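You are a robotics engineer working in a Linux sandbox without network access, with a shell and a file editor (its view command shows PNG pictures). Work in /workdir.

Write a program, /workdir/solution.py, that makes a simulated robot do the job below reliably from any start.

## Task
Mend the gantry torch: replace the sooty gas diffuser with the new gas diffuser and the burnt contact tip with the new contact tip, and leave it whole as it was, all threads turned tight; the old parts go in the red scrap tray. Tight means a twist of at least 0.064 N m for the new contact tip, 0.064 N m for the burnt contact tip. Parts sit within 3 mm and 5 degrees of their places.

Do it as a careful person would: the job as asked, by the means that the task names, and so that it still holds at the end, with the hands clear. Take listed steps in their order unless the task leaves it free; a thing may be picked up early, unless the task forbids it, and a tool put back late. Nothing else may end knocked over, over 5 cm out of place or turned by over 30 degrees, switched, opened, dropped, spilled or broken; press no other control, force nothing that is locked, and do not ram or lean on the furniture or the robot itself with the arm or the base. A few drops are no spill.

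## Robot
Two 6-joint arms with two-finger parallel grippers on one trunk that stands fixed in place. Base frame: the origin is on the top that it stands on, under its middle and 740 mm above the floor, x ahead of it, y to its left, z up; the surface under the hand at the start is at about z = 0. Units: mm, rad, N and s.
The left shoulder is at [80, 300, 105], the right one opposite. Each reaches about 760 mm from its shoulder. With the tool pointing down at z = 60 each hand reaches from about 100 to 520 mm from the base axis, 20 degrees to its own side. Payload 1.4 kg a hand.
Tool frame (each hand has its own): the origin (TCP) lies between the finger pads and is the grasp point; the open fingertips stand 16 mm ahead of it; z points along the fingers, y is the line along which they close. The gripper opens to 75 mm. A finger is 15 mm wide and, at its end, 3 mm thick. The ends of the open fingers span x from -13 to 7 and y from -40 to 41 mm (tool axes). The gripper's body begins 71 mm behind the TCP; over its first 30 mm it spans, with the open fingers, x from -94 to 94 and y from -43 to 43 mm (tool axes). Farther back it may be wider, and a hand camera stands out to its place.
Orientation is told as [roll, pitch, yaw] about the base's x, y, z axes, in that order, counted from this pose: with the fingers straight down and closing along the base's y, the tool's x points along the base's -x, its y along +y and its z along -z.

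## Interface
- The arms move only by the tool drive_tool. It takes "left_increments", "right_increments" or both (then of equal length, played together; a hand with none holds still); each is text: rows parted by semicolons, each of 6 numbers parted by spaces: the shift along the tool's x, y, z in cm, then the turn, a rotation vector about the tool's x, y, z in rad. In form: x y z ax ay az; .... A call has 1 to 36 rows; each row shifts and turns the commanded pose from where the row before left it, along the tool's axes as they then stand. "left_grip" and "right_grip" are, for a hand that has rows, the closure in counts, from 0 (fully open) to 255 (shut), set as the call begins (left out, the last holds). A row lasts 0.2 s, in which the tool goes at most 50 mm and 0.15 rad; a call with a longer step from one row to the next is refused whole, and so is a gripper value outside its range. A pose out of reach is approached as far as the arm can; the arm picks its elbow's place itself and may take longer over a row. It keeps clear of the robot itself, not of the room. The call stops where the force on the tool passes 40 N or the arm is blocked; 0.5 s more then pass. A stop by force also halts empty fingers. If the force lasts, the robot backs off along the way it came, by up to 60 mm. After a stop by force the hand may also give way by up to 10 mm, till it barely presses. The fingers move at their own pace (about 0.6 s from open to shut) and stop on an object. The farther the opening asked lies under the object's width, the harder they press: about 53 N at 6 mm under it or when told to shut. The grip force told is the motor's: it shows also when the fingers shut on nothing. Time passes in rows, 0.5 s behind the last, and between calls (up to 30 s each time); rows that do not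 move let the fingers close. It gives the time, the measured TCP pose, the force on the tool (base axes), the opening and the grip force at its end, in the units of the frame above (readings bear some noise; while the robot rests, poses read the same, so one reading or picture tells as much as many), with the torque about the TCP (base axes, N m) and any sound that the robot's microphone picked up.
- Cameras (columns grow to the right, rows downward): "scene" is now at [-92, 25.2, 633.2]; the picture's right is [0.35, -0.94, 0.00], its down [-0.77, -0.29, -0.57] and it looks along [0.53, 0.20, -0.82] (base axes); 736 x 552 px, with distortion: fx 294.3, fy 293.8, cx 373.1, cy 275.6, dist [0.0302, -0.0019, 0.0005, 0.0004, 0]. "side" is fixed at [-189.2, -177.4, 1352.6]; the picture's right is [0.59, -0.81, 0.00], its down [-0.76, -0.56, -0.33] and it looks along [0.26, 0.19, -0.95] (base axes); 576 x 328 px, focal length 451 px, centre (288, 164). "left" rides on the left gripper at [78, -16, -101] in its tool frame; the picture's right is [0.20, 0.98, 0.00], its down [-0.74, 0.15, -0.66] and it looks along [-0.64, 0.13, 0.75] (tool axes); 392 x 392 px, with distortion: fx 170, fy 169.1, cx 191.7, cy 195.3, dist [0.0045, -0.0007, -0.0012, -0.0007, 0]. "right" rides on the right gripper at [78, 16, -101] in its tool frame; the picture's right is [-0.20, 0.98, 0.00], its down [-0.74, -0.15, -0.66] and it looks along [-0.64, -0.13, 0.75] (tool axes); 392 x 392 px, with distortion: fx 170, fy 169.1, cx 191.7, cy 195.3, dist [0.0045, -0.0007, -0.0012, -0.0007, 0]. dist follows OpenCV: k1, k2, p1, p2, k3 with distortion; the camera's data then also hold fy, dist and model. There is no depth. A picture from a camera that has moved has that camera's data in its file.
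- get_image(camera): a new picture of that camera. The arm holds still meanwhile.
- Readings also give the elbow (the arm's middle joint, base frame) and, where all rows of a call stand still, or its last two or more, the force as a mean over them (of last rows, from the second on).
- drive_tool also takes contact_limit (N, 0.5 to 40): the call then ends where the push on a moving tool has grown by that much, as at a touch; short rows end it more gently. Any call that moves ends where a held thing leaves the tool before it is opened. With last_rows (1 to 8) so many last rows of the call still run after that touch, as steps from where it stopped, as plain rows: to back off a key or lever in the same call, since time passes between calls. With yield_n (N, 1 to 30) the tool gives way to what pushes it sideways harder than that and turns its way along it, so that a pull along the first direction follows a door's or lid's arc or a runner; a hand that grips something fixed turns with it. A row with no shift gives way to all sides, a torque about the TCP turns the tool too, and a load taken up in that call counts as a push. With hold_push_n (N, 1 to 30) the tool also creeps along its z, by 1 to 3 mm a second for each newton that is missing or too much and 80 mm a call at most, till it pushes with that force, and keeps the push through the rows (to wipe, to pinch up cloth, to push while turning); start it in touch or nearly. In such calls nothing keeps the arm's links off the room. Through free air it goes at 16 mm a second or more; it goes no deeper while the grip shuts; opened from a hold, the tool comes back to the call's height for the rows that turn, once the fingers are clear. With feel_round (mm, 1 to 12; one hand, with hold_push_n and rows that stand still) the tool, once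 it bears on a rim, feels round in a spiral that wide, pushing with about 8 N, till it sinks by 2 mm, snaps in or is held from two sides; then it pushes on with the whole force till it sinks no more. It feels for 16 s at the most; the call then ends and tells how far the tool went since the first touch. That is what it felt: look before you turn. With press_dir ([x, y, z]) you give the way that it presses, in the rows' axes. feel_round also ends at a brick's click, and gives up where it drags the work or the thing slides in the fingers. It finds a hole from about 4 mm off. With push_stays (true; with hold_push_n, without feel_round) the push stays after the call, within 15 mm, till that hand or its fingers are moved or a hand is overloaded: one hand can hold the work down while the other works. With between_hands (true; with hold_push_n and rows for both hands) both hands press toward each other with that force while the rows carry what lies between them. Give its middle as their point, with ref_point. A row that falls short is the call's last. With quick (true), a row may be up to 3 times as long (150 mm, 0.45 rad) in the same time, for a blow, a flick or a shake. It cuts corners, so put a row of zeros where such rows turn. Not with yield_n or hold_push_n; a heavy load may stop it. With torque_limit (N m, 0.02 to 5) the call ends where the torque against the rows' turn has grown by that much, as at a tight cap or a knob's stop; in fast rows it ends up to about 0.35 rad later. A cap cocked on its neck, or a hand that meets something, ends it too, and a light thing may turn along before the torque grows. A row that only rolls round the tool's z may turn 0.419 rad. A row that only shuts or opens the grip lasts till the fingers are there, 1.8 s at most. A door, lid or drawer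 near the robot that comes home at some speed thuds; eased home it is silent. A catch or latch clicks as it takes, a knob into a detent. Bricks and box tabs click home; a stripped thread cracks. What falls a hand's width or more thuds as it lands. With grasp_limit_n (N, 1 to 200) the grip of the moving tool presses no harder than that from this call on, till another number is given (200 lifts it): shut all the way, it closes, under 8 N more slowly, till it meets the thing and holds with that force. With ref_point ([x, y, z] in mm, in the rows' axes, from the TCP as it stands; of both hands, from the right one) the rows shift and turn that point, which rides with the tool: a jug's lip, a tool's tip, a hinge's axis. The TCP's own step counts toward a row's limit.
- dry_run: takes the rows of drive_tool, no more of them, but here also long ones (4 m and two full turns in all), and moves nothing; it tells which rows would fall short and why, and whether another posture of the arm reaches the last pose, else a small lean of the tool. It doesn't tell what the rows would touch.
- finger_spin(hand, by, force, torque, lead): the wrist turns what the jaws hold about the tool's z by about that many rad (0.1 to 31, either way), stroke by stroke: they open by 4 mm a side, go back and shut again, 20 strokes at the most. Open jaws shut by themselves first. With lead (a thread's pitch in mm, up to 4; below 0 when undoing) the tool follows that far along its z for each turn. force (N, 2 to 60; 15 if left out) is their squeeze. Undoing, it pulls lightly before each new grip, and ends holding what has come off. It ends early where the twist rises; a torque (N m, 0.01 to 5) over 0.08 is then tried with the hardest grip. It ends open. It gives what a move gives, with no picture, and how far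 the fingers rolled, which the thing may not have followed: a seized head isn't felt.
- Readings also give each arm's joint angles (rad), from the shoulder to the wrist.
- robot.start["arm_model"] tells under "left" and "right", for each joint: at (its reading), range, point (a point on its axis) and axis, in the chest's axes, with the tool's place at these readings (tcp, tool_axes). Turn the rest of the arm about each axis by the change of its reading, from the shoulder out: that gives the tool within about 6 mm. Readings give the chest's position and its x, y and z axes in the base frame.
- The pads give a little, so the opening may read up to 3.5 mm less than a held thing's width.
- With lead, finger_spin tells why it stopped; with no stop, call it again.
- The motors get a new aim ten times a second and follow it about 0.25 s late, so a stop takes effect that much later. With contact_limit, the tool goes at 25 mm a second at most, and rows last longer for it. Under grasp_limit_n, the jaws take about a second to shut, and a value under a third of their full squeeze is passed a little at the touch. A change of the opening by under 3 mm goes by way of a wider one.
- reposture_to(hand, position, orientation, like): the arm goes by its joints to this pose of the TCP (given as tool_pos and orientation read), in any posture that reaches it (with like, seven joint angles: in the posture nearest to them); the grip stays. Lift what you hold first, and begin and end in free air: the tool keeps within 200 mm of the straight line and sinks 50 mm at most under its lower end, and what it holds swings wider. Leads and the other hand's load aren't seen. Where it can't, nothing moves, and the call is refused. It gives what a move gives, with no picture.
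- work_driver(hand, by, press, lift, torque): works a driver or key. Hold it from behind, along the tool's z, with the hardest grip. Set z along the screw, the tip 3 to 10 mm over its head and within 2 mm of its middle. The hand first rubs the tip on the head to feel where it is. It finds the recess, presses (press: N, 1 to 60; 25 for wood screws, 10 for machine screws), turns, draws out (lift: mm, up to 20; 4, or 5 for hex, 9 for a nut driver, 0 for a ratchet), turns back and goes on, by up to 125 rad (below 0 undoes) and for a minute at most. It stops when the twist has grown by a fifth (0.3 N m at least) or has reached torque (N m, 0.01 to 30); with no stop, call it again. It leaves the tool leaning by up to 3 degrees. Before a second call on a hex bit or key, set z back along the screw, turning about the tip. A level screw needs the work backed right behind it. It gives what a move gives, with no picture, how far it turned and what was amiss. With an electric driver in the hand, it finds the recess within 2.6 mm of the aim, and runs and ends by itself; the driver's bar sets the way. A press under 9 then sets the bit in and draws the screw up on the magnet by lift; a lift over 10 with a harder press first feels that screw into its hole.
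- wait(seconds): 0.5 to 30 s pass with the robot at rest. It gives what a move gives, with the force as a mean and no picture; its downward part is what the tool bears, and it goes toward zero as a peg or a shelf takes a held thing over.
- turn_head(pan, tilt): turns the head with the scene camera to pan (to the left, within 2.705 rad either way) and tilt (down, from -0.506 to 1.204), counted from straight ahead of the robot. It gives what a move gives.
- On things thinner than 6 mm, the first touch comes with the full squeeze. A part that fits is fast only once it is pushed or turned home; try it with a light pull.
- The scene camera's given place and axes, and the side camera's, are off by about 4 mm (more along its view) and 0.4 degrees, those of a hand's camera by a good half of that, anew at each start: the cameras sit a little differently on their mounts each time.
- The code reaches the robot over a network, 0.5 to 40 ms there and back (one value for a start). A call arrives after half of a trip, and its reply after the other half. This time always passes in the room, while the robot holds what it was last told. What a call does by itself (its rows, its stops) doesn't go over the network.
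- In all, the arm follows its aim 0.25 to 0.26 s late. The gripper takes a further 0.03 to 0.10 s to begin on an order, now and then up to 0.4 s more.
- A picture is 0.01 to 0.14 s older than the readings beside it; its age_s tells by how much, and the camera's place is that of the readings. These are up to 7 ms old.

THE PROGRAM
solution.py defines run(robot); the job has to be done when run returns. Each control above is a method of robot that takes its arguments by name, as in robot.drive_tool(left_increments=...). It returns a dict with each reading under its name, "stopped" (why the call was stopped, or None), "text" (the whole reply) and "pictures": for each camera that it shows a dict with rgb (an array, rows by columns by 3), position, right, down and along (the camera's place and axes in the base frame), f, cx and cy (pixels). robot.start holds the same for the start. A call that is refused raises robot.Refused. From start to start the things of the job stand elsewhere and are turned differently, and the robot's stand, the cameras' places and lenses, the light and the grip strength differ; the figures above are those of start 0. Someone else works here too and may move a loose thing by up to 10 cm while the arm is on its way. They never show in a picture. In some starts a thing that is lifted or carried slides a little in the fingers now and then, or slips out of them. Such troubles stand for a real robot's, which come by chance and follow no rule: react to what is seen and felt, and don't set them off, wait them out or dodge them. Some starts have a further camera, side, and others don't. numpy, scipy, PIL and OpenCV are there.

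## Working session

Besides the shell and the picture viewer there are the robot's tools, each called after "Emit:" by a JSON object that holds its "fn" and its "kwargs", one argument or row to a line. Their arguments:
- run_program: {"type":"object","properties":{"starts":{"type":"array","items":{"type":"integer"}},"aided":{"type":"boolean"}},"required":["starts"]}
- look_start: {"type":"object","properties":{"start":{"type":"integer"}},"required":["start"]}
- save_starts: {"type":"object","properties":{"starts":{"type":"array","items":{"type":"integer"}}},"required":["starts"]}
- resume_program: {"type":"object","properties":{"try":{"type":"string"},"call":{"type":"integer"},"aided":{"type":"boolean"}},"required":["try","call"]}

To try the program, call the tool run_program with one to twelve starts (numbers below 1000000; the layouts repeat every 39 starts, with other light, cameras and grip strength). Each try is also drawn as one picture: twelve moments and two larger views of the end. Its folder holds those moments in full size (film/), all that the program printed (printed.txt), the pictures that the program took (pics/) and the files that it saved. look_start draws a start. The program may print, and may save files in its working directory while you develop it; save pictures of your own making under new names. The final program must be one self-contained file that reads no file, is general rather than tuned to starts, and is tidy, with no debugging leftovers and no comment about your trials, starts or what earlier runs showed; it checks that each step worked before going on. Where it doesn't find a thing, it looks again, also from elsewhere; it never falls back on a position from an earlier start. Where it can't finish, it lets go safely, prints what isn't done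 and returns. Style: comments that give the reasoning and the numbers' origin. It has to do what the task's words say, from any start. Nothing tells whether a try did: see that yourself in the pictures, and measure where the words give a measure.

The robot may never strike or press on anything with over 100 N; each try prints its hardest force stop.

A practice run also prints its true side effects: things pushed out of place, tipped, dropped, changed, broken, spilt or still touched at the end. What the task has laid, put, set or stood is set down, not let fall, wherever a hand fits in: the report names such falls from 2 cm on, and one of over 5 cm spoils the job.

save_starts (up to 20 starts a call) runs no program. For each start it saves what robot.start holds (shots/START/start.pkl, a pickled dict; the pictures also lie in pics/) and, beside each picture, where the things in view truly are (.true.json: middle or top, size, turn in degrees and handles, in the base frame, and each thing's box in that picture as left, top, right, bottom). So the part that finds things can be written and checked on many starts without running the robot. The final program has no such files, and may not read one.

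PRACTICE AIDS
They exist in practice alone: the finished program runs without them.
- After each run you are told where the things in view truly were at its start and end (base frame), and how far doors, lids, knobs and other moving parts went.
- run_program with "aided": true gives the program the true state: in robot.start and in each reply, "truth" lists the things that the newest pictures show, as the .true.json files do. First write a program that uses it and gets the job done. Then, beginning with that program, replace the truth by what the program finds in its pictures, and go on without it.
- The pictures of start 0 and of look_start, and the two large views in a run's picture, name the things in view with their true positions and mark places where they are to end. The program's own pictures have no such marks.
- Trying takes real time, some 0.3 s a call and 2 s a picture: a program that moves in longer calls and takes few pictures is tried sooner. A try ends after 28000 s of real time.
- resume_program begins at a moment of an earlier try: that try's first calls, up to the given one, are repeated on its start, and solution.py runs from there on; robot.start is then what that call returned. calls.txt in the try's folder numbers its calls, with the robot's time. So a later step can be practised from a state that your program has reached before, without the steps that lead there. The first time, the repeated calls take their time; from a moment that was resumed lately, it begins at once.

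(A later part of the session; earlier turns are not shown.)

```bash
cd /workdir/dev; cat k_arm.py k_room.py
```

```text
from k_vis import *

# ---------------------------------------------------------------------------
# An arm: where it truly is, and how to bring it somewhere
# ---------------------------------------------------------------------------

# How far the command must lead each joint before friction lets it move (rad), and the
# share of that lead which only winds up the gear; both from stepping single joints.
FRICTION_LEAD = np.array([12, 21, 19, 19.5, 20, 17]) * 1e-3
WIND_UP = np.array([0.34, 0.08, 0.03, 0.04, 0.12, 0.07])
JOINT_SETS = np.array(list(product((0, 1), repeat=6)))

# The errors that the hand camera measures against the torch: the joints' zeros, their
# bending under the arm's weight, a small rest that changes with the posture, and the
# shift and turn of the arm's foot and of the camera's mount.
ZEROS, BENDING, REST, FOOT, MOUNT = (slice(i, i + 6) for i in range(0, 30, 6))
USUAL_ERRORS = np.r_[np.array([0, 0, 0, 0, 0, 0, 0, 1.5, 0, 9, 18, 0]) * 1e-3, np.zeros(18)]
REST_SPREAD = 0.9e-3
ERROR_SPREAD = np.r_[[0.045] * 6, np.array([0.01, 2, 3, 8, 8, 0.01]) * 1e-3, [REST_SPREAD] * 6,
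                     20, 10, 8, 0.015, 0.02, 0.015, [2.5] * 3, [0.004] * 3]


class Trouble(Exception):
    """A step did not go as it should."""


class Arm:
    def __init__(self, robot, name):
        self.robot, self.name = robot, name
        self.shoulder_in_base = pose((60, 300 * SIDE[name], 105))
        self.shoulder = self.shoulder_in_base  # in the world frame, once the torch is found
        self.errors, self.doubt = USUAL_ERRORS.copy(), np.diag(ERROR_SPREAD**2)
        self.reply = robot.start
        self.command = self.link = backward(self.tool_reading())
        self.mount = (inverse(self.shoulder_in_base @ self.tool_reading())
                      @ given_pose(robot.start["pictures"][name]))
        self.lead, self.rest_lead = FRICTION_LEAD.copy(), np.zeros(6)
        self.in_step = self.sighted = self.calibrated = False
        self.troubled = []  # postures in which a step went wrong
        self.trail = []  # the paths by which it has come from its parking place
        self.load = self.held = None  # the part in the fingers, and its pose in the tool frame

    # -- readings and the error model

    def tool_reading(self):
        rotation = Rotation.from_euler("xyz", self.reply[self.name + "_orientation"]).as_matrix()
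        return inverse(self.shoulder_in_base) @ pose(self.reply[self.name + "_tool_pos"], rotation @ FINGERS_DOWN)

    @property
    def opening(self):
        return self.reply[self.name + "_grip_width"]

    def take(self, reply):
        """Notes a reply's readings. What was known of a joint's rest error fades as it turns."""
        self.reply = reply
        a = reply[self.name + "_joint angles"]
        side = SIDE[self.name]
        told = np.array([-side * a[0], a[1], a[3], a[4], side * (a[5] - np.pi / 2), side * a[6]])
        motors = (backward(self.tool_reading()) + told) / 2  # two readings with noise of their own
        link = motors - WIND_UP * (self.command - motors)
        kept = np.ones(len(self.errors))
        kept[REST] = 0.85 * np.exp(-abs(link - self.link) / 0.2)
        self.errors *= kept
        self.doubt = self.doubt * np.outer(kept, kept) + np.diag((1 - kept**2) * REST_SPREAD**2)
        self.link = link

    def offsets(self, link):
        return self.errors[ZEROS] + self.errors[REST] + self.errors[BENDING] * weight_torques(link)

    def foot(self):
        return self.shoulder @ nudge(self.errors[FOOT])

    def chain(self, link):
        """The true tool pose, joint points and joint axes at these link angles."""
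        tool, points, axes = forward(link + self.offsets(link))
        foot = self.foot()
        return foot @ tool, carry(foot, points), axes @ foot[:3, :3].T

    @property
    def hand(self):
        return self.chain(self.link)[0]

    def camera_on(self, hand):
        return hand @ self.mount @ nudge(self.errors[MOUNT])

    def angles_for(self, hand):
        true = backward(inverse(self.foot()) @ hand)
        return None if true is None else true - self.offsets(true - self.offsets(true))

    def camera_slopes(self):
        """The camera's step (shift of the world's origin, turn) for each of the errors."""
        hand, points, axes = self.chain(self.link)
        joints = np.c_[np.cross(points, axes), axes].T

        def own_steps(frame):
            rotation = frame[:3, :3]
            return np.block([[rotation, np.cross(frame[:3, 3], rotation.T).T], [np.zeros((3, 3)), rotation]])

        return np.hstack([joints, joints * weight_torques(self.link), joints,
                          own_steps(self.foot()), own_steps(self.camera_on(hand))])

    def learn(self, frame, covariance):
        """Kalman update of the errors from a camera pose that was fitted with their doubt as
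        its prior; `covariance` is the doubt that this fit left."""
        slopes = self.camera_slopes()
        before = slopes @ self.doubt @ slopes.T
        gain = self.doubt @ slopes.T @ np.linalg.inv(before)
        for _ in range(3):
            self.errors += gain @ step_of(frame @ inverse(self.camera_on(self.hand)))
        self.doubt -= gain @ (before - covariance) @ gain.T

    def picture(self):
        picture = self.robot.get_image(camera=self.name)["pictures"][self.name]
        return View(picture, self.camera_on(self.hand))

    def find_fingers(self, view):
        """Measures the camera's mount on the open fingers in its picture."""
        camera = self.mount @ nudge(self.errors[MOUNT])
        frame, view.frame = view.frame, camera
        # The fit moves the fingers in the camera's frame: the mount's step, reversed.
        def edges(moved, reach):
            points, found, normals = finger_edges(view, moved @ inverse(camera), reach)
            return carry(inverse(camera), points), found, normals

        before = self.doubt[MOUNT, MOUNT]
        step, covariance, count = match(view, edges, camera, before, (8, 6, 4, 3, 2.5))
        view.frame = frame
        if count < 50:
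            return False
        gain = self.doubt[:, MOUNT] @ np.linalg.inv(before)
        self.errors -= gain @ step
        self.doubt -= gain @ (before - covariance) @ gain.T
        view.frame = self.camera_on(self.hand)
        return True

    # -- moving

    def rows(self, commands):
        """The arguments of drive_tool or dry_run that lead through joint commands."""
        tools = [forward(angles)[0] for angles in [self.command, *commands]]
        steps = [step_of(inverse(a) @ b) * [0.1, 0.1, 0.1, 1, 1, 1] for a, b in zip(tools, tools[1:])]
        return {self.name + "_increments": "; ".join(" ".join(f"{v:.6f}" for v in s) for s in steps)}

    def allows(self, path, hands):
        """Whether the robot would let the arm along a path, and on through some hand poses,
        without meeting itself."""
        picks = np.unique(np.linspace(len(path) - 1, 0, 36 - len(hands)).round().astype(int))
        links = [path[i] for i in picks] + [self.angles_for(hand) for hand in hands]
        return (all(link is not None for link in links)
                and "fall short" not in self.robot.dry_run(**self.rows(links))["text"])

    def send(self, commands, closure=None, **options):
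        """Plays joint commands as rows of drive_tool."""
        rows, ahead = [self.command], list(commands)
        while ahead:
            step = step_of(inverse(forward(rows[-1])[0]) @ forward(ahead[0])[0])
            if norm(step[:3]) > 45 or norm(step[3:]) > 0.14 or abs(ahead[0] - rows[-1]).max() > 0.15:
                ahead.insert(0, (rows[-1] + ahead[0]) / 2)  # too long for one row
            else:
                rows.append(ahead.pop(0))
        if closure is not None:
            options[self.name + "_grip"] = int(closure)
        for first in range(1, len(rows), 36):
            reply = self.robot.drive_tool(**self.rows(rows[first:first + 36]), **options)
            self.command = rows[first:first + 36][-1]
            if reply["stopped"]:
                self.lose_step(reply)
                raise Trouble(f"the {self.name} arm stopped: {reply['stopped']}")
            self.take(reply)

    def lose_step(self, reply):
        """After a call that ended early the robot holds about where it is."""
        self.reply = reply
        self.command = backward(self.tool_reading())
        self.take(reply)
        self.in_step = False

    def get_in_step(self):
        """Rows only shift the command; this sets it outright. For free air."""
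        tool = self.shoulder_in_base @ forward(self.link)[0]
        self.in_step = True
        try:
            reply = self.robot.reposture_to(
                hand=self.name, position=list(tool[:3, 3]),
                orientation=list(Rotation.from_matrix(tool[:3, :3] @ FINGERS_DOWN).as_euler("xyz")))
        except self.robot.Refused:
            return  # what is left of the difference is learnt as the lead at rest
        self.command = self.link
        self.take(reply)

    def follow(self, path, free=True, **options):
        """Leads the joints along link angles, each by its friction's lead, and then lets the
        command fall back so that friction holds them. Free moves refine the leads."""
        path = np.array([self.link, *path])
        ways = np.sign(np.diff(path, axis=0)) * (np.ptp(path, axis=0) > 1.5e-3)
        commands = [path[0] + self.rest_lead + 0.8 * ways[0] * self.lead]
        commands += list(path[1:] + self.rest_lead + ways * self.lead)
        commands += [commands[-1]] * 2 + [path[-1] + self.rest_lead]
        self.send(commands, **options)
        if "out of reach" in self.reply["text"]:  # harmless if it was only the lead
            if abs(path[-1] - self.link).max() > 0.04:
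                raise Trouble(f"the {self.name} arm would meet the robot")
        elif free:
            tail = np.array([np.argmax(np.r_[way[::-1] != way[-1], True]) for way in ways.T])
            travel = abs(path[-1] - path[len(path) - 1 - tail, np.arange(6)])
            short = np.clip(path[-1] - self.link, -0.012, 0.012) * (ways[-1] != 0)
            self.rest_lead += 0.3 * short * np.where(travel > 0.012, 1, 0.5)
            self.lead = np.clip(self.lead + 0.12 * short * ways[-1], 0.7 * FRICTION_LEAD, 1.4 * FRICTION_LEAD)

    def line(self, start, end, stride=25.0):
        """Link angles along the straight line between hand poses, `stride` mm to a row."""
        step = step_of(inverse(start) @ end)
        count = int(max(norm(step[:3]), 250 * norm(step[3:])) / stride) + 1
        return [self.angles_for(start @ nudge(step * (i + 1) / count)) for i in range(count)]

    def move(self, *hands, stride=25.0, **options):
        stops = [self.hand, *hands]
        path = [angles for a, b in zip(stops, stops[1:]) for angles in self.line(a, b, stride)]
        if any(angles is None for angles in path):
            raise Trouble(f"a place is too far for the {self.name} arm")
        self.follow(path, **options)

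    def settle(self, hand, within=0.6, point=(0, 0, 0), height=1.5):
        """Brings a point of the tool to where it lies in this hand pose: `within` so many mm
        across and `height` mm in height, the tool's tilt within 0.025 rad.

        Every joint that moves slips by some mrad at random, which is most of a millimetre at
        the tool. So each trim uses the set of joints that leaves the least expected error.
        """
        goal = carry(hand, point)
        weights = within / np.array([within, within, height, 0.025, 0.025, 0.04])
        for _ in range(8):
            now, points, axes = self.chain(self.link)
            miss = weights * np.r_[goal - carry(now, point), turn_of(hand[:3, :3] @ now[:3, :3].T)]
            if max(norm(miss[:2]), abs(miss[2]), norm(miss[3:])) < within:
                break
            levers = weights * np.c_[np.cross(axes, carry(now, point) - points), axes]
            changes = np.array([np.linalg.solve(used @ used.T + 9 * np.eye(6), used @ miss)
                                for used in JOINT_SETS[..., None] * levers])
            changes *= abs(changes) > 0.002  # less would not overcome the friction
            slips = (changes != 0) @ (0.12 * FRICTION_LEAD * norm(levers)) ** 2
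            errors = norm(miss - changes @ levers) ** 2 + np.where(changes.any(1), slips, np.inf)
            self.follow([self.link + changes[errors.argmin()]])
        if norm(goal - carry(self.hand, point)) > 5:
            raise Trouble(f"the {self.name} hand does not get to its place")

    def holds(self, part):
        """The pads give by up to 3.5 mm; across its corners a tip is 1.7 mm wider."""
        return -3.5 < self.opening - part.width < 2.5

    def jaws(self, opening, force=200):
        """Sets the opening; shutting on a thing, the jaws press with `force` at most."""
        closure = np.clip(round(255 * (1 - opening / FULL_OPENING)), 0, 255)
        self.send([self.command] * (3 if force == 200 else 7), closure, grasp_limit_n=force)
        return self.opening
from k_arm import *

# ---------------------------------------------------------------------------
# Room to move: the hand as spheres, everything else as solids
# ---------------------------------------------------------------------------


class Solid:
    """A prism along its frame's z whose section is a rectangle grown by a radius.
    `berth` is how far the hand would like to stay from it."""

    def __init__(self, frame, low, high, half=(0, 0), radius=0.0, berth=12.0):
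        self.frame, self.low, self.high = frame, low, high
        self.half, self.radius, self.berth = np.array(half, float), radius, berth

    def spans(self, place):
        return (abs(carry(inverse(self.frame), place)[:2]) < self.half).all()

    def outline(self):
        """Points on the surface, whose hull is the solid."""
        ring = circle((0, 0, 0), 1, 16)[0] @ turn(UP * 0.01)
        ring = ring * self.radius + np.sign(ring) * [*self.half, 0]
        heights = np.linspace(self.low, self.high, int((self.high - self.low) / 40) + 2)
        return carry(self.frame, (ring + heights[:, None, None] * UP).reshape(-1, 3))


BENCH = Solid(pose(), -50, 0, (2000, 2000), berth=0)
PLATE = Solid(pose((0, 65, 0)), 0, PLATE_TOP, (45, 105), berth=2)
TORCH = [Solid(along((0, 0, 27), LEFTWARD), 0, 80, radius=12.5),  # neck
         Solid(pose((0, 102, 0)), 0, 46, (25, 23)),  # clamp
         Solid(along((0, 0, 27), LEFTWARD), 124, 165, radius=17),  # hose nut
         Solid(pose(), 15, 50, radius=12.5),  # elbow
         Solid(pose(), 50, 65, radius=14),  # collar
         Solid(pose(), 65, 79, radius=11),  # the nozzle's seat
         Solid(pose(), 79, 101, radius=6.5)]  # the tip's holder


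def robot_solids(base):
    """The head's post and the arms' columns, each with its foot. The robot itself refuses
    to bring a hand within some 30 mm of them."""
    return [Solid(base, 0, 30, radius=54, berth=20), Solid(base, 0, 150, radius=34, berth=35),
            Solid(base @ along((0, 0, 130), unit(np.array([-0.55, 0, 1]))), 0, 320, radius=30, berth=35),
            *(Solid(base @ pose((60, y, 0)), 0, 150, radius=52, berth=35) for y in (300, -300)),
            *(Solid(base @ pose((60, y, 0)), 0, 6, (40, 104), berth=4) for y in (300, -300))]


def arm_solids(arm):
    """Upper arm, forearm and hand of an arm at rest."""
    hand, points, _ = arm.chain(arm.link)
    limbs = [Solid(along(a, unit(b - a)), -30, norm(b - a) + 30, radius=48, berth=35)
             for a, b in zip(points[1:3], points[2:4])]
    return limbs + [Solid(hand, -260, 16, (80, 50), 22, berth=35)]


def finger_spheres():
    """One finger, from its outline: x, distance out from the pad's face, z, radius."""
    spheres = []
    for z in 14, 9, 3, -4, -12, -22, -34, -48, -62, -76:
        radius = np.interp(z, [-62, -45, -25, -15, 15], [32, 25, 13, 8, 2.5]) / 2
        back = np.interp(z, [-62, -26, -3, 15], [-70, -37, -21, -5.5]) + radius
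        count = int((6 - radius - back) / max(1.3 * radius, 4)) + 2
        spheres += [(x, radius, z, radius) for x in np.linspace(back, 6 - radius, count)]
    return np.array(spheres)


FINGER = finger_spheres()
BODY = np.array([(x, y, -88, 26) for x in (-76, -46, -16) for y in (-26, 0, 26)]
                + [(-44, 0, -125, 40), (-44, 0, -166, 45), (-56, 0, -205, 58)], float)


def hand_spheres(name, opening):
    """Spheres (x, y, z, radius) round the fingers, the body and the camera on its stalk."""
    finger = FINGER + [0, opening / 2, 0, 0]
    camera = [(82, -16 * SIDE[name], -108, 28), (45, -12 * SIDE[name], -113, 14), (20, -8 * SIDE[name], -117, 14)]
    return np.vstack([finger, finger * [1, -1, 1, 1], BODY, camera])


# The joints' ranges, less what friction makes the command lead; the elbow stays a little bent.
LOWEST = np.array([-2.4, -1.4, 0.55, -1.46, -1.44, -1.99])
HIGHEST = np.array([2.4, 1.9, 2.9, 1.47, 1.44, 1.99])
# Out of the head camera's view of the bench and of the other arm's way, yet inside the
# bench's edge, where a wall may stand.
PARKED = {name: backward(hand_at(turn(UP * 0.6 * side) @ [195, 0, 110], 0.6 * side, 0.3))
          for name, side in SIDE.items()}


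def in_range(link, slack=0.03):
    return link is not None and (link > LOWEST - slack).all() and (link < HIGHEST + slack).all()


def is_parked(arm):
    return abs(arm.link - PARKED[arm.name]).max() < 0.06


class Room:
    """The solids round an arm, for judging its postures and finding ways between them."""

    def __init__(self, arm, solids):
        self.arm = arm
        self.into = np.array([inverse(solid.frame) for solid in solids])
        self.sizes = np.array([[*s.half, s.radius, s.low, s.high] for s in solids]).T[..., None]
        self.berth = np.array([solid.berth for solid in solids])

    def gaps(self, spheres):
        """Each solid's distance from the nearest of some spheres (x, y, z, radius)."""
        x, y, z = np.moveaxis(self.into[:, :3, :3] @ spheres[:, :3].T + self.into[:, :3, 3:], 1, 0)
        half_x, half_y, radius, low, high = self.sizes
        x, y, end = abs(x) - half_x, abs(y) - half_y, np.maximum(low - z, z - high)
        side = np.hypot(np.maximum(x, 0), np.maximum(y, 0)) + np.minimum(np.maximum(x, y), 0) - radius
        distance = np.hypot(np.maximum(side, 0), np.maximum(end, 0)) + np.minimum(np.maximum(side, end), 0)
        return (distance - spheres[:, 3]).min(1)

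    def gaps_at(self, link, spheres):
        """The same for the arm in a posture, with spheres that are given in its tool frame."""
        hand, points, _ = self.arm.chain(link)
        limbs = np.c_[[points[2], (points[2] + points[3]) / 2, points[3]], [55, 45, 45]]
        return self.gaps(np.vstack([np.c_[carry(hand, spheres[:, :3]), spheres[:, 3]], limbs]))

    def cost(self, hand, spheres, margin=0.0):
        """How awkward a hand pose is: near solids, near the wrist's limits, far stretched or
        folded, or like one that has led to trouble."""
        link = self.arm.angles_for(hand)
        if not in_range(link, 0):
            return np.inf
        gaps = self.gaps_at(link, spheres) - margin
        if gaps.min() < -0.5:
            return np.inf
        return (np.sum(np.maximum(self.berth - gaps, 0) ** 2 / (self.berth + 1)) + link[4] ** 2
                + 0.5 * link[5] ** 2 + 300 * max(link[3] - 1.32, 0) ** 2 + 8 * max(1.2 - link[2], 0) ** 2
                + 40 * max(link[2] - 2.45, 0) ** 2 + 8 * sum(abs(link - other).max() < 0.2 for other in self.arm.troubled))

    def hides(self, place, hand):
        """Whether a solid stands between a place and the camera of a hand."""
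        sight = unit(self.arm.camera_on(hand)[:3, 3] - place)
        return self.gaps(np.c_[place + np.arange(20, 120, 5)[:, None] * sight, np.full(20, 5)]).min() < 0

    def aloft(self, link, radius):
        """A posture with the same swing and roll that has the hand well above the torch."""
        high = backward(hand_at((radius, 0, 130), 0, 0.45))
        return np.array([link[0], *high[1:5], link[5]])

    def route(self, goal, spheres, margin=0.0):
        """Link angles from the present posture to another: straight if there is room, else
        level with the higher end, else aloft. Nothing is passed nearer than need be."""
        start = self.arm.link
        ends = np.minimum(self.gaps_at(start, spheres), self.gaps_at(goal, spheres))
        wanted = np.minimum(np.maximum(0.6 * self.berth, 18) + 0.6 * margin, ends) - 1
        hands = [self.arm.chain(link)[0] for link in (start, goal)]
        top = max(hand[2, 3] for hand in hands)
        stops = [[]] + [[self.arm.angles_for(raised(hand, top + more - hand[2, 3])) for hand in hands]
                        for more in (0, 25, 60)]
        stops += [vias for radius in (250, 200, 320) for vias in (
            [self.aloft(goal, radius)], [self.aloft(start, radius)],
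            [self.aloft(start, radius), self.aloft(goal, radius)])]
        best = -np.inf, None
        for vias in stops:
            if not all(map(in_range, vias)):
                continue
            corners = [start, *vias, goal]
            # Checked every 0.02 rad, some 8 mm of the hand; a row makes three such steps.
            path = np.vstack([np.linspace(a, b, 3 * int(abs(b - a).max() / 0.06) + 4)[1:]
                              for a, b in zip(corners, corners[1:]) if abs(b - a).max() > 1e-3 or b is goal])
            gaps = np.min([self.gaps_at(link, spheres) for link in path], 0)
            if (gaps >= wanted).all():
                return path[2::3]
            if (gaps >= np.minimum(8, ends - 3)).all():
                best = max(best, ((gaps - wanted).min(), path[2::3]), key=lambda entry: entry[0])
        return best[1]
```

```bash
cd /workdir/dev; cat k_find.py
```

```text
from k_room import *

# ---------------------------------------------------------------------------
# Finding things: by their colour against the bench's wood, then by their outline
# ---------------------------------------------------------------------------

CROSS = cv2.getStructuringElement(cv2.MORPH_CROSS, (3, 3))


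def ramp(values, nought, one):
    return np.clip((values - nought) / (one - nought), 0, 1)


def tones(view):
    """Each pixel's redness, coolness and lightness, as logarithms relative to the wood.
    That takes out the light's and the camera's colour cast. The wood's grain stays within
    0.05, 0.1 and 0.3 of zero."""
    red, green, blue = np.moveaxis(view.rgb, -1, 0)
    usual = np.median(view.rgb[(red > 1.35 * blue) & (red < 1.55 * green) & (red > 60)], 0)
    red, green, blue = np.moveaxis(np.log((view.rgb + 4) / (usual + 4)), -1, 0)
    return red - green, blue - red, (red + green + blue) / 3


# Each ramp is centred on a pixel that is half wood. Copper has a redness of 0.3 to 0.55,
# the tray of 0.9 and more; white and grey have a coolness near 0.45, the plate of 1.4.
def copper(redness, coolness, lightness):
    return ramp(redness, 0.06, 0.2) * ramp(redness, 0.85, 0.7)


def scarlet(redness, coolness, lightness):
    return ramp(redness, 0.2, 0.6)


def grey(redness, coolness, lightness):
    return ramp(coolness, 0.1, 0.26) * ramp(coolness, 1.0, 0.8)


def soot(redness, coolness, lightness):
    """Dark in the red channel, which holds even where the tray tints a part."""
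    return ramp(lightness + (redness - coolness) / 3, -0.5, -0.9) * ramp(coolness, 1.0, 0.8)


def wood(redness, coolness, lightness):
    return (abs(redness) < 0.12) & (abs(coolness) < 0.2)


def painted(view, pieces, corner, shape, fine=1):
    """How much of each pixel in a window the hulls of some point sets (world frame) cover."""
    canvas = np.zeros((shape[0] * fine, shape[1] * fine), np.uint8)
    for points in pieces:
        points = points[(points - view.eye) @ view.frame[:3, 2] > 15]
        if len(points) > 2:
            pixels = ((view.project(points) - corner + 0.5) * fine - 0.5) * 16
            cv2.fillConvexPoly(canvas, cv2.convexHull(pixels.round().astype(np.int32)), 255, shift=4)
    return cv2.resize(canvas, shape[::-1], interpolation=cv2.INTER_AREA) / 255


def centroid(weights):
    moments = cv2.moments(weights.astype(np.float32))
    return np.array([moments["m10"], moments["m01"]]) / (moments["m00"] + 1e-9)


class Thing:
    """Something that lies loose on the bench. Its frame has the origin at its foot."""

    def __init__(self, name, tone, pieces, postures):
        self.name, self.tone, self.pieces, self.postures = name, tone, pieces, postures
        self.middle = UP * np.vstack(pieces)[:, 2].max() / 2
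        self.frame, self.votes, self.mounted = None, 0, False
        self.refuted = []  # places where it seemed to be, but a close look showed nothing
        self.floors = [BENCH]  # what it may rest on, from the highest down
        self.blank = []  # faces of another colour, which count neither for nor against it

    @property
    def centre(self):
        return carry(self.frame, self.middle)

    def likeness(self, view, shown):
        return self.tone(*tones(view))

    def laid(self, posture, view, pixel):
        """The thing in a posture with its middle at a pixel, on the highest floor that is there."""
        middle = carry(posture, self.middle)
        for floor in self.floors:
            place = view.on_level(pixel, middle[2] + floor.high)
            if floor.spans(place):
                break
        return pose(place - middle) @ posture

    def overlap(self, view, posture, blob, shown, corner, rounds):
        """Slides the thing's outline onto a blob; gives its frame and their overlap (0 to 1)."""
        pixel = corner + centroid(blob)
        for _ in range(rounds):
            frame = self.laid(posture, view, pixel)
            whole = painted(view, [carry(frame, piece) for piece in self.pieces], corner, blob.shape, 3)
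            counted = 1 - painted(view, [carry(frame, face) for face in self.blank], corner, blob.shape)
            cover, seen = whole * shown * counted, blob * counted
            if cover.sum() <= 0.3 * whole.sum():
                return frame, 0.0
            pixel = pixel + centroid(seen) - centroid(cover)
        overlap = np.minimum(cover, seen).sum() / np.maximum(cover, seen).sum()
        return self.laid(posture, view, pixel), overlap * (0.8 + 0.2 * (whole * shown).sum() / whole.sum())

    def find(self, view, shown, possible):
        """Looks for the thing among the `shown` pixels, at places for which possible(place) holds.

        In one view a standing part can look like a lying one; so the overlaps of all
        postures add up over the views in which the thing has stayed in its place."""
        likeness = cv2.morphologyEx(self.likeness(view, shown).astype(np.float32), cv2.MORPH_OPEN, CROSS) * shown
        count, labels, stats, middles = cv2.connectedComponentsWithStats((likeness > 0.5).astype(np.uint8))
        best = 0.62, None, None  # a round blob overlaps a tip's outline by about a half
        for label in 1 + np.flatnonzero(stats[1:, cv2.CC_STAT_AREA] > 20):
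            frame = self.laid(self.postures[0], view, middles[label])
            place = carry(frame, self.middle)
            if view.ray(middles[label])[2] > -0.2 or not possible(place):
                continue
            x, y, width, height, area = stats[label]
            border = max(width, height) // 2 + 4
            corner = np.maximum([x - border, y - border], 0)
            window = np.s_[corner[1]:y + height + border, corner[0]:x + width + border]
            blob = likeness[window] * cv2.dilate((labels[window] == label).astype(np.uint8), np.ones((3, 3)))
            size = painted(view, [carry(frame, piece) for piece in self.pieces], corner, blob.shape).sum()
            if not 0.25 * size < area < 3.5 * size:
                continue
            votes = np.array([self.overlap(view, p, blob, shown[window], corner, 2)[1] for p in self.postures])
            stayed = self.frame is not None and norm((place - self.centre)[:2]) < 30
            votes = votes + 0.5 * stayed * self.votes
            frame, overlap = self.overlap(view, self.postures[votes.argmax()], blob, shown[window], corner, 5)
            overlap += 0.08 * stayed - 0.12 * sum(norm((place - wrong)[:2]) < 20 for wrong in self.refuted)
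            best = max(best, (overlap, frame, votes), key=lambda entry: entry[0])
        if best[1] is not None:
            self.fit, self.frame, self.votes = best
        return best[1] is not None


class Box(Thing):
    def __init__(self, name, tone, half, height):
        self.half, self.height = np.array(half, float), height
        super().__init__(name, tone, [Solid(pose(), 0, height, half).outline()],
                         [spun(pose(), np.zeros(3), a) for a in np.radians(np.arange(0, 180, 4))])

    def overlap(self, view, posture, blob, shown, corner, rounds):
        """Labels and holes leave gaps in a box's blob; its hull has none."""
        hull = cv2.convexHull(np.argwhere(blob > 0.5)[:, ::-1].astype(np.int32))
        filled = cv2.fillConvexPoly(blob.copy(), hull, 1.0) * shown
        return super().overlap(view, posture, filled, shown, corner, rounds)

    def solids(self):
        return [Solid(self.frame, 0, self.height, self.half, 1.0)]


class Tray(Box):
    FLOOR = 4.0

    def solids(self):
        """Four walls of 3 mm."""
        return [Solid(self.frame @ pose(np.r_[(self.half - 1.5) * way, 0]), 0, self.height,
                      self.half * (1 - abs(way)), 2.5)
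                for way in np.array([(1, 0), (-1, 0), (0, 1), (0, -1)])]

    @property
    def floor(self):
        return Solid(self.frame, 0, self.FLOOR, self.half)


class Part(Thing):
    """A round part of the torch: its (height, radius) profile, the height of its foot when
    it is home, the height on it and the width where the fingers hold it, and how far above
    home it rests before it is screwed or pressed on."""

    def __init__(self, name, tone, profile, seat, grip, width, play):
        self.profile, self.seat, self.grip, self.width, self.play = profile, seat, grip, width, play
        self.length, self.radius = np.max(profile, 0)
        rings = [circle(z * UP, r)[0] for z, r in profile]
        lying = pose((0, 0, width / 2), turn(LEFTWARD * np.pi / 2))
        super().__init__(name, tone, [np.vstack(pair) for pair in zip(rings, rings[1:]) if np.ptp(np.vstack(pair)[:, 2])],
                         [pose()] + [spun(lying, np.zeros(3), a) for a in np.radians(np.arange(0, 360, 10))])

    @property
    def home(self):
        return pose(self.seat * UP)

    @property
    def standing(self):
        return self.frame[2, 2] > 0.7

    def solids(self):
        return [Solid(self.frame, 0, self.length, radius=self.radius)]

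    def fit_outline(self, view, arm, frame, spread):
        """Fits the outline, but for what the hand hides. `spread` is the doubt of a step about
        the gripped point. Gives the new frame and the number of edges that agree."""
        into_hand, centre = inverse(arm.hand), pose(self.grip * UP)

        def edges(moved, reach):
            points, found, normals = turned_edges(view, moved @ inverse(centre), reach, self.profile,
                                                  lambda p: in_hand(carry(into_hand, p), arm.opening, 0.3))
            return points - self.grip * UP, found, normals

        step, _, agreeing = match(view, edges, frame @ centre, np.diag(np.r_[spread, 1e-4] ** 2), (8, 6, 4, 3, 2.5), blur=0.7)
        return frame @ centre @ nudge(step) @ inverse(centre), agreeing

    def spheres(self, frame):
        """Spheres along the part and round its rim; a little slim, as it may begin in touch."""
        radius = self.width / 2 - 1
        core = [(0, 0, z, radius) for z in np.linspace(radius + 1, self.length - radius, int(self.length / radius))]
        rim = np.c_[circle(2 * UP, self.profile[0][1] - 2)[0], np.ones(12)]
        spheres = np.vstack([core, rim])
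        return np.c_[carry(frame, spheres[:, :3]), spheres[:, 3]]


class BrightTip(Part):
    """The new tip. Where it mirrors the blue plate it is nearly black; so near the plate,
    black counts as well if it joins on to copper."""

    def likeness(self, view, shown):
        redness, coolness, lightness = tones(view)
        own = self.tone(redness, coolness, lightness)
        near = painted(view, [Solid(PLATE.frame, 0, 36, PLATE.half, 6).outline()], np.zeros(2), own.shape)
        both = np.maximum(own, near * ramp(lightness, -0.6, -0.9) * ramp(coolness, 1.2, 0.9))
        count, labels = cv2.connectedComponents(cv2.morphologyEx(np.uint8(both * shown > 0.5), cv2.MORPH_OPEN, CROSS))
        coppery = np.bincount(labels.ravel(), own.ravel(), count) > 0.25 * np.bincount(labels.ravel(), None, count)
        return np.where(coppery[labels], both, own)


class WhiteRing(Part):
    """The new diffuser. Its outline is much the same standing or lying and its wall takes on
    the wood's tint, but standing it shows a white rim round a dark bore of 14 mm."""

    def overlap(self, view, posture, blob, shown, corner, rounds):
        frame, overlap = super().overlap(view, posture, blob, shown, corner, rounds)
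        if posture[2, 2] < 0.5:
            lit = view.colour(view.project([carry(frame, self.middle) + 8 * UP])).mean() > view.rgb[::4, ::4].mean()
            return frame, 0.8 * overlap * lit
        shifts = np.mgrid[-7:7.1:0.5, -7:7.1:0.5, :1].reshape(3, -1, 1).transpose(1, 2, 0)
        bore, rim, beyond = [
            np.log(view.colour(view.project(circle(self.length * UP, r, 16)[0] + shifts, frame)).mean(-1) + 4)
            for r in (5.2, 8.5, 11.8)]
        best = np.argmax((2 * rim - bore - beyond).mean(1))
        contrast = np.percentile(rim[best] - np.maximum(bore[best], beyond[best]), 30)
        return frame @ pose(shifts[best, 0]), 0.95 * ramp(contrast, -0.1, 0.25) * (overlap > 0.4)


TIP = [(0, 3), (7, 3), (7, 6), (28, 6), (28, 5.2), (45, 3)]  # thread, hexagon, cone
DIFFUSER = [(0, 10), (20, 10)]
NOZZLE = [(0, 13.75), (57, 13.75), (76, 10.5)]


def find_torch(view):
    """The torch's frame in the frame of a view from the head, or None.

    The plate is the blue patch of its size; the fit of its edges, washers and nozzle tells
    which end is which."""
    blue = cv2.morphologyEx(is_blue(view.rgb).astype(np.uint8), cv2.MORPH_CLOSE, np.ones((5, 5)))
    count, labels, stats, _ = cv2.connectedComponentsWithStats(blue)
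    doubt = np.diag(np.array([15, 15, 4, 0.007, 0.007, 0.06]) ** 2)  # the camera's errors, as told
    best = 70, None
    for label in 1 + np.flatnonzero(stats[1:, cv2.CC_STAT_AREA] > 500):
        pixels = np.argwhere(labels == label)[:, ::-1]
        middle, sides, degrees = cv2.minAreaRect(view.on_level(pixels, PLATE_TOP)[:, :2].astype(np.float32))
        if abs(max(sides) - 215) > 30 or abs(min(sides) - 100) > 30:
            continue
        for angle in np.radians(degrees + 90 * (sides[0] > sides[1]) + np.array([0, 180])):
            torch = pose((*middle, 0), turn(UP * angle)) @ pose(-65 * LEFTWARD)

            def edges(frame, reach):
                return joined([plate_edges(view, frame, reach, lambda p: in_torch(p, 141)),
                               turned_edges(view, frame, reach, [(z + 65, r) for z, r in NOZZLE],
                                            lambda p: p[..., 2] < 0)])

            step, _, agreeing = match(view, edges, torch, doubt, (5, 4, 3, 2.5))
            best = max(best, (agreeing, torch @ nudge(step)), key=lambda entry: entry[0])
    return best[1]


LEAFLET_WIDTH, LEAFLET_HEIGHT, LEAFLET_LEAN, LEAFLET_LIP = 420, 282, 0.35, 4.5


def find_leaflet(view, possible):
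    """The standing leaflet as a solid, from the straight line where its paper meets the wood."""
    redness, coolness, lightness = tones(view)
    paper = (coolness > 0.2) & (lightness > 0.1)
    bench = (abs(redness) < 0.1) & (abs(coolness) < 0.15)
    rows, columns = np.nonzero(paper[:-4] & ~paper[1:-3] & bench[4:])
    points = view.on_level(np.c_[columns, rows + 0.5], 0)
    points = points[[possible(point) for point in points]]
    best = 60, None, None  # its lower edge is some 150 pixels long, the rack's 40
    for angle in np.radians(np.arange(-60, 60, 0.5)):
        depths = points @ turn(UP * angle)[:, 0]
        on_line = abs(depths - depths[:, None]) < 3
        row = on_line[on_line.sum(1).argmax()]
        best = max(best, (row.sum(), angle, points[row]), key=lambda entry: entry[0])
    if best[1] is None:
        return []
    rotation = turn(UP * best[1])
    depths, across, _ = (best[2] @ rotation).T
    across = across[abs(across - np.median(across)) < 0.65 * LEAFLET_WIDTH]
    frame = pose(rotation @ [depths.mean() - LEAFLET_LIP, (across.min() + across.max()) / 2, 0],
                 rotation @ turn(LEFTWARD * LEAFLET_LEAN))
    half_width = LEAFLET_WIDTH - min(np.ptp(across), LEAFLET_WIDTH) / 2  # allows for a hidden end
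    return [Solid(frame @ pose(80 * AHEAD), -10, LEAFLET_HEIGHT + 6, (80, half_width), 6)]
```

```bash
cd /workdir/dev; cat k_cell.py
```

```text
from k_find import *

# ---------------------------------------------------------------------------
# The work cell: what stands where, looking, and getting about
# ---------------------------------------------------------------------------

HEADINGS = np.radians(np.arange(-180, 180, 15))


class Cell:
    def __init__(self, robot):
        self.robot = robot
        self.arms = [Arm(robot, name) for name in ("right", "left")]
        # Sizes from the hand cameras' pictures and the jaws' opening. The tips are held on the
        # hexagon, the nozzle on its straight part, the diffuser clear of the seat below it.
        self.nozzle = Part("nozzle", copper, NOZZLE, 65, 52, 27.5, 10)
        self.old_tip = Part("burnt contact tip", soot, TIP, 94, 20, 11, 4)
        self.new_tip = BrightTip("new contact tip", copper, TIP, 94, 20, 11, 4)
        self.old_diffuser = Part("sooty gas diffuser", soot, DIFFUSER, 79, 13, 20, 0)
        self.new_diffuser = WhiteRing("new gas diffuser", grey, DIFFUSER, 79, 13, 20, 0)
        self.tray = Tray("scrap tray", scarlet, (50, 65), 32)
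        self.rack = Box("tip rack", grey, (15, 45), 16)
        self.nozzle.blank = [circle(self.nozzle.length * UP, 11.5)[0]]  # its white mouth
        for part in self.nozzle, self.old_tip, self.old_diffuser:
            part.mounted, part.frame = True, part.home
        self.things = [self.tray, self.rack, self.new_tip, self.new_diffuser,
                       self.nozzle, self.old_tip, self.old_diffuser]
        self.base = self.head = self.overview = None
        self.fixtures, self.leaflet = [], []

    # -- what is where

    def placed(self, *without):
        return [thing for thing in self.things if thing.frame is not None and thing not in without]

    def solids(self, arm, *without):
        """Everything that stands on the bench, as far as it is known, and the arm at rest."""
        return (self.fixtures + self.leaflet + [solid for thing in self.placed(*without) for solid in thing.solids()]
                + [solid for other in self.arms if other is not arm for solid in arm_solids(other)])

    def room(self, arm, *without):
        """The bench ends some 240 mm outside a shoulder at the least, and a wall may follow;
        the hand goes farther out only for a thing that lies there."""
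        across = [carry(inverse(self.base), thing.centre)[1] for thing in self.placed()]
        sides = [Solid(self.base @ pose((0, side * (max(530, 170 + max(side * y for y in across)) + 100), 0)),
                       0, 900, (900, 100)) for side in (1, -1)]
        return Room(arm, [BENCH, PLATE] + sides + self.solids(arm, *without))

    def in_tray(self, part):
        return (isinstance(part, Part) and part.frame is not None and self.tray.frame is not None
                and self.tray.floor.spans(part.centre))

    def on_bench(self, place):
        x, y, _ = carry(inverse(self.base), place)
        return -60 < x < 600 and abs(y) < 600

    def shown(self, view, arm, thing, *riders):
        """The pixels that are not taken up by what is already known, or by the hand itself."""
        def clear_of(pieces):
            return 1 - cv2.dilate(painted(view, pieces, np.zeros(2), view.rgb.shape[:2]), CROSS)

        without = thing, *riders
        pieces = [solid.outline() for solid in self.solids(arm, self.rack, *without) if solid not in self.leaflet]
        if self.tray in self.placed(*without) and thing.tone is not soot:
            pieces.append(carry(self.tray.frame, self.tray.pieces[0]))
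        if arm:
            hand = arm.hand
            balls = hand_spheres(arm.name, arm.opening)[:-3]
            corners = np.vstack([np.eye(3), -np.eye(3)])
            pieces += [carry(hand, ball[:3] + 1.3 * ball[3] * corners) for ball in balls]
            if arm.load and arm.load not in without:
                pieces += [carry(hand @ arm.held, piece) for piece in arm.load.pieces]
        shown = clear_of(pieces)
        # The leaflet and the rack are white all round. So they end where wood begins, or a dark
        # part that lies on it; the parts in the leaflet's drawings don't touch the wood.
        white = self.leaflet + (self.rack.solids() if self.rack in self.placed(thing) else [])
        outside = clear_of([solid.outline() for solid in white])
        shades = tones(view)
        bench = wood(*shades) | (thing.tone is not grey) & (thing.tone(*shades) > 0.2)
        bench = cv2.morphologyEx((bench & (shown > 0)).astype(np.uint8), cv2.MORPH_OPEN, np.ones((3, 3)))
        labels = cv2.connectedComponents(bench)[1]
        return shown * np.maximum(outside, np.isin(labels, labels[(outside > 0) & (bench > 0)]))

    def sees(self, view, thing, arm=None):
        """Looks for a loose thing in a view, and notes its place."""
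        reach = 330 if arm else 1000  # farther off, a tip is under five pixels wide
        if isinstance(thing, Part):
            thing.floors = [PLATE, *[tray.floor for tray in self.placed() if tray is self.tray], BENCH]
        before, riders = thing.frame, [part for part in self.things if thing is self.tray and self.in_tray(part)]
        found = thing.find(view, self.shown(view, arm, thing, *riders),
                           lambda place: self.on_bench(place) and norm(place - view.eye) < reach)
        for part in riders:
            part.frame = pose((thing.frame - before)[:3, 3]) @ part.frame
        return found

    def share_seen(self, view, part, frame):
        """How much of a part's outline, were it at `frame`, has the part's colour."""
        cover = painted(view, [carry(frame, piece) for piece in part.pieces], np.zeros(2), view.rgb.shape[:2])
        cover = cv2.erode(cover, CROSS)
        return (part.tone(*tones(view)) * cover).sum() / (cover.sum() + 1e-9)

    # -- the head camera

    def head_picture(self):
        picture = self.robot.get_image(camera="scene")["pictures"]["scene"]
        return View(picture, given_pose(picture))

    def set_up(self):
        """Clears the head camera's view and ties the world frame to the torch."""
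        for arm in self.arms:
            # A hand may begin just in front of the leaflet or just beside it. So it first
            # goes outward and a little back, and only then all the way back and up.
            arm.take(arm.reply)
            aside = pose((-25, 55 * SIDE[arm.name], 0)) @ arm.hand
            arm.move(aside, arm.shoulder @ hand_at((205, 65 * SIDE[arm.name], 85), 0, 0.3))
            arm.get_in_step()
            arm.follow(np.linspace(arm.link, PARKED[arm.name], 6)[1:])
        for pan in 0, 0.4, -0.4:
            self.robot.turn_head(pan=pan, tilt=1.0)
            view = self.head_picture()
            torch = find_torch(view)
            if torch is not None:
                break
        else:
            raise Trouble("the torch is not to be seen")
        self.head = inverse(torch)
        self.base = inverse(pose(torch[:3, 3] * FLAT, turn(UP * turn_of(torch[:3, :3])[2])))
        self.fixtures = TORCH + robot_solids(self.base)
        for arm in self.arms:
            arm.shoulder = self.base @ arm.shoulder_in_base
        view.frame = self.head @ view.frame
        self.survey(view)

    def survey(self, view=None):
        """Finds the leaflet and all loose things afresh. What is not seen is taken to have stayed."""
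        if view is None:
            self.park()
            view = self.head_picture()
            view.frame = self.head @ view.frame
        self.overview = view
        self.leaflet = find_leaflet(view, self.on_bench) or self.leaflet
        loose = [thing for thing in self.things if not thing.mounted
                 and all(thing is not arm.load for arm in self.arms)]
        return [thing for thing in loose if self.sees(view, thing)]

    def free_spots(self, arm, part):
        """Bare places on the bench, best first: apart from other things, handy to arm and torch."""
        spots = carry(self.base, np.mgrid[50:430:25, -400:401:25, :1].reshape(3, -1).T)
        pixels = self.overview.project(spots[:, None] + np.vstack([circle((0, 0, 0), r)[0] for r in (10, 22, 34)]))
        bare = map_coordinates(1.0 * wood(*tones(self.overview)), pixels.T[::-1], order=0).min(0)
        room = Room(arm, [PLATE] + self.solids(arm, part))
        others = [thing.centre for thing in self.placed(part) if isinstance(thing, Part) and not thing.mounted]
        scored = []
        for spot in spots[bare > 0]:
            gap = room.gaps(np.array([[*spot + 10 * UP, 0]])).min()
            apart = min([norm(spot - centre) for centre in others] + [150])
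            if gap > 40:
                scored.append((0.35 * norm(spot) + 0.4 * abs(norm((spot - arm.shoulder[:3, 3]) * FLAT) - 330)
                               - 1.5 * min(gap, 70) - apart, spot))
        return [spot for _, spot in sorted(scored, key=lambda entry: entry[0])]

    # -- getting about

    def spheres(self, arm):
        spheres = hand_spheres(arm.name, arm.opening)
        return np.vstack([spheres, arm.load.spheres(arm.held)]) if arm.load else spheres

    def travel(self, arm, hand, *then, margin=0.0, slack=0.0):
        """Takes the hand to a pose if there is a way, also on to the poses `then` and `slack`
        mm round the last of them, for the corrections to come."""
        path = self.room(arm).route(arm.angles_for(hand), self.spheres(arm), margin)
        around = [pose(shift) @ last for last in then[-1:] for shift in circle(-slack * UP, slack, 4)[0]]
        if path is None or not arm.allows(path, [*then, *around]):
            return False
        arm.trail.append([*path[::-1], arm.link])
        arm.follow(path)
        return True

    def park(self):
        """Where no direct way is found, an arm goes back the way it came until there is one."""
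        for arm in self.arms:
            while not is_parked(arm):
                path = self.room(arm).route(PARKED[arm.name], self.spheres(arm))
                if path is not None and arm.allows(path, []):
                    arm.follow(path)
                    break
                if not arm.trail:
                    raise Trouble(f"the {arm.name} arm has no way back")
                arm.follow(arm.trail.pop())
            arm.trail.clear()

    def vantage(self, arm, target, height, used=(), margin=0.0):
        """Takes the hand to where its camera has the target well clear of the fingers, from a
        heading far from the `used` ones. False if it can't."""
        room, spheres, options = self.room(arm), self.spheres(arm), []
        # The picture is free from -0.15 to 0.65 rad off the fingers' direction.
        for lean, slant, drop in product((0.32, 0.45, 0.6), (0.3, 0.17, 0.05), (0, 35)):
            eye = (hand_at((height - drop) * UP, 0, lean) @ arm.mount)[:3, 3]
            back = eye[0] + eye[2] * np.tan(lean + slant)
            for heading in HEADINGS:
                hand = hand_at(target + (height - drop) * UP - back * turn(UP * heading)[:, 0], heading, lean)
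                novelty = min([abs(wrapped(heading - other)) for other in used] + [1.0])
                options.append((room.cost(hand, spheres, margin) + 8 * (lean - slant) + drop / 12 - 12 * novelty, hand))
        options = sorted((o for o in options if np.isfinite(o[0])), key=lambda option: option[0])
        return any(self.travel(arm, hand, margin=margin) for _, hand in options[:12])

    # -- the hand cameras

    def look(self, arm):
        """A picture from the hand. Whatever it shows of the plate corrects the arm's errors."""
        view = arm.picture()
        self.sight_torch(arm, view)
        return view

    def sight_torch(self, arm, view):
        slopes = arm.camera_slopes()
        doubt = slopes @ arm.doubt @ slopes.T
        start = np.zeros(6) if arm.sighted else rough_torch(view, doubt)
        if start is None:
            return False
        top = max([101] + [part.seat + part.length for part in self.things if part.mounted])
        into_hand = inverse(arm.hand)

        def edges(torch, reach):
            return plate_edges(view, torch, reach, lambda points: in_torch(points, top)
                               | in_hand(carry(into_hand @ torch, points), arm.opening))

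        near = np.trace(doubt[:3, :3]) < 2.5**2
        step, covariance, agreeing = match(view, edges, np.eye(4), doubt,
                                           (4, 3, 2.5) if near else (8, 6, 4, 3, 2.5), start)
        # A whole view of the plate gives some 150 edges; a first fit must have most of them.
        if agreeing < (40 if arm.sighted else 90):
            return False
        view.frame = inverse(nudge(step)) @ view.frame
        arm.learn(view.frame, covariance)
        arm.sighted = True
        return True

    def calibrate(self, arm):
        """The readings are off by degrees and centimetres. Views of the plate from three
        headings measure that; until the first is fitted, the hand keeps 45 mm from everything."""
        self.park()
        used, views, fingers = [], 0, False
        for _ in range(7):
            height, margin = ((150 + 25 * (views == 1), 10) if arm.sighted else (215, 45))
            if not self.vantage(arm, 55 * LEFTWARD, height, used, margin):
                break
            used.append(heading_of(arm.hand))
            view = arm.picture()
            fingers = fingers or arm.find_fingers(view)
            views += self.sight_torch(arm, view)
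            if fingers and views >= 3:
                arm.calibrated = True
                return
        raise Trouble(f"the {arm.name} hand's camera gets no good view of the plate")

    def search(self, thing, maybe_mounted=False):
        """Finds a loose thing: with the head camera, else with the hands' cameras, first
        round the torch, which hides what stands behind it, then all over the bench."""
        if thing in self.survey():
            return
        grid = carry(self.base, [(x, y, 0) for y in (-150, 150, -380, 380) for x in (330, 130)])
        for target, count in [(np.zeros(3), 2), *((place, 1) for place in grid)]:
            for arm in sorted(self.arms, key=lambda arm: norm(arm.shoulder[:3, 3] - target))[:count]:
                used = []
                while len(used) < count and not arm.load and self.vantage(arm, target, 175, used, 5):
                    used.append(heading_of(arm.hand))
                    view = self.look(arm)
                    if maybe_mounted and count > 1 and self.share_seen(view, thing, raised(thing.home, 3)) > 0.6:
                        thing.mounted, thing.frame = True, raised(thing.home, thing.play)
                    if thing.mounted or self.sees(view, thing, arm):
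                        return self.park()
                self.park()
        raise Trouble(f"the {thing.name} is not to be found")
```

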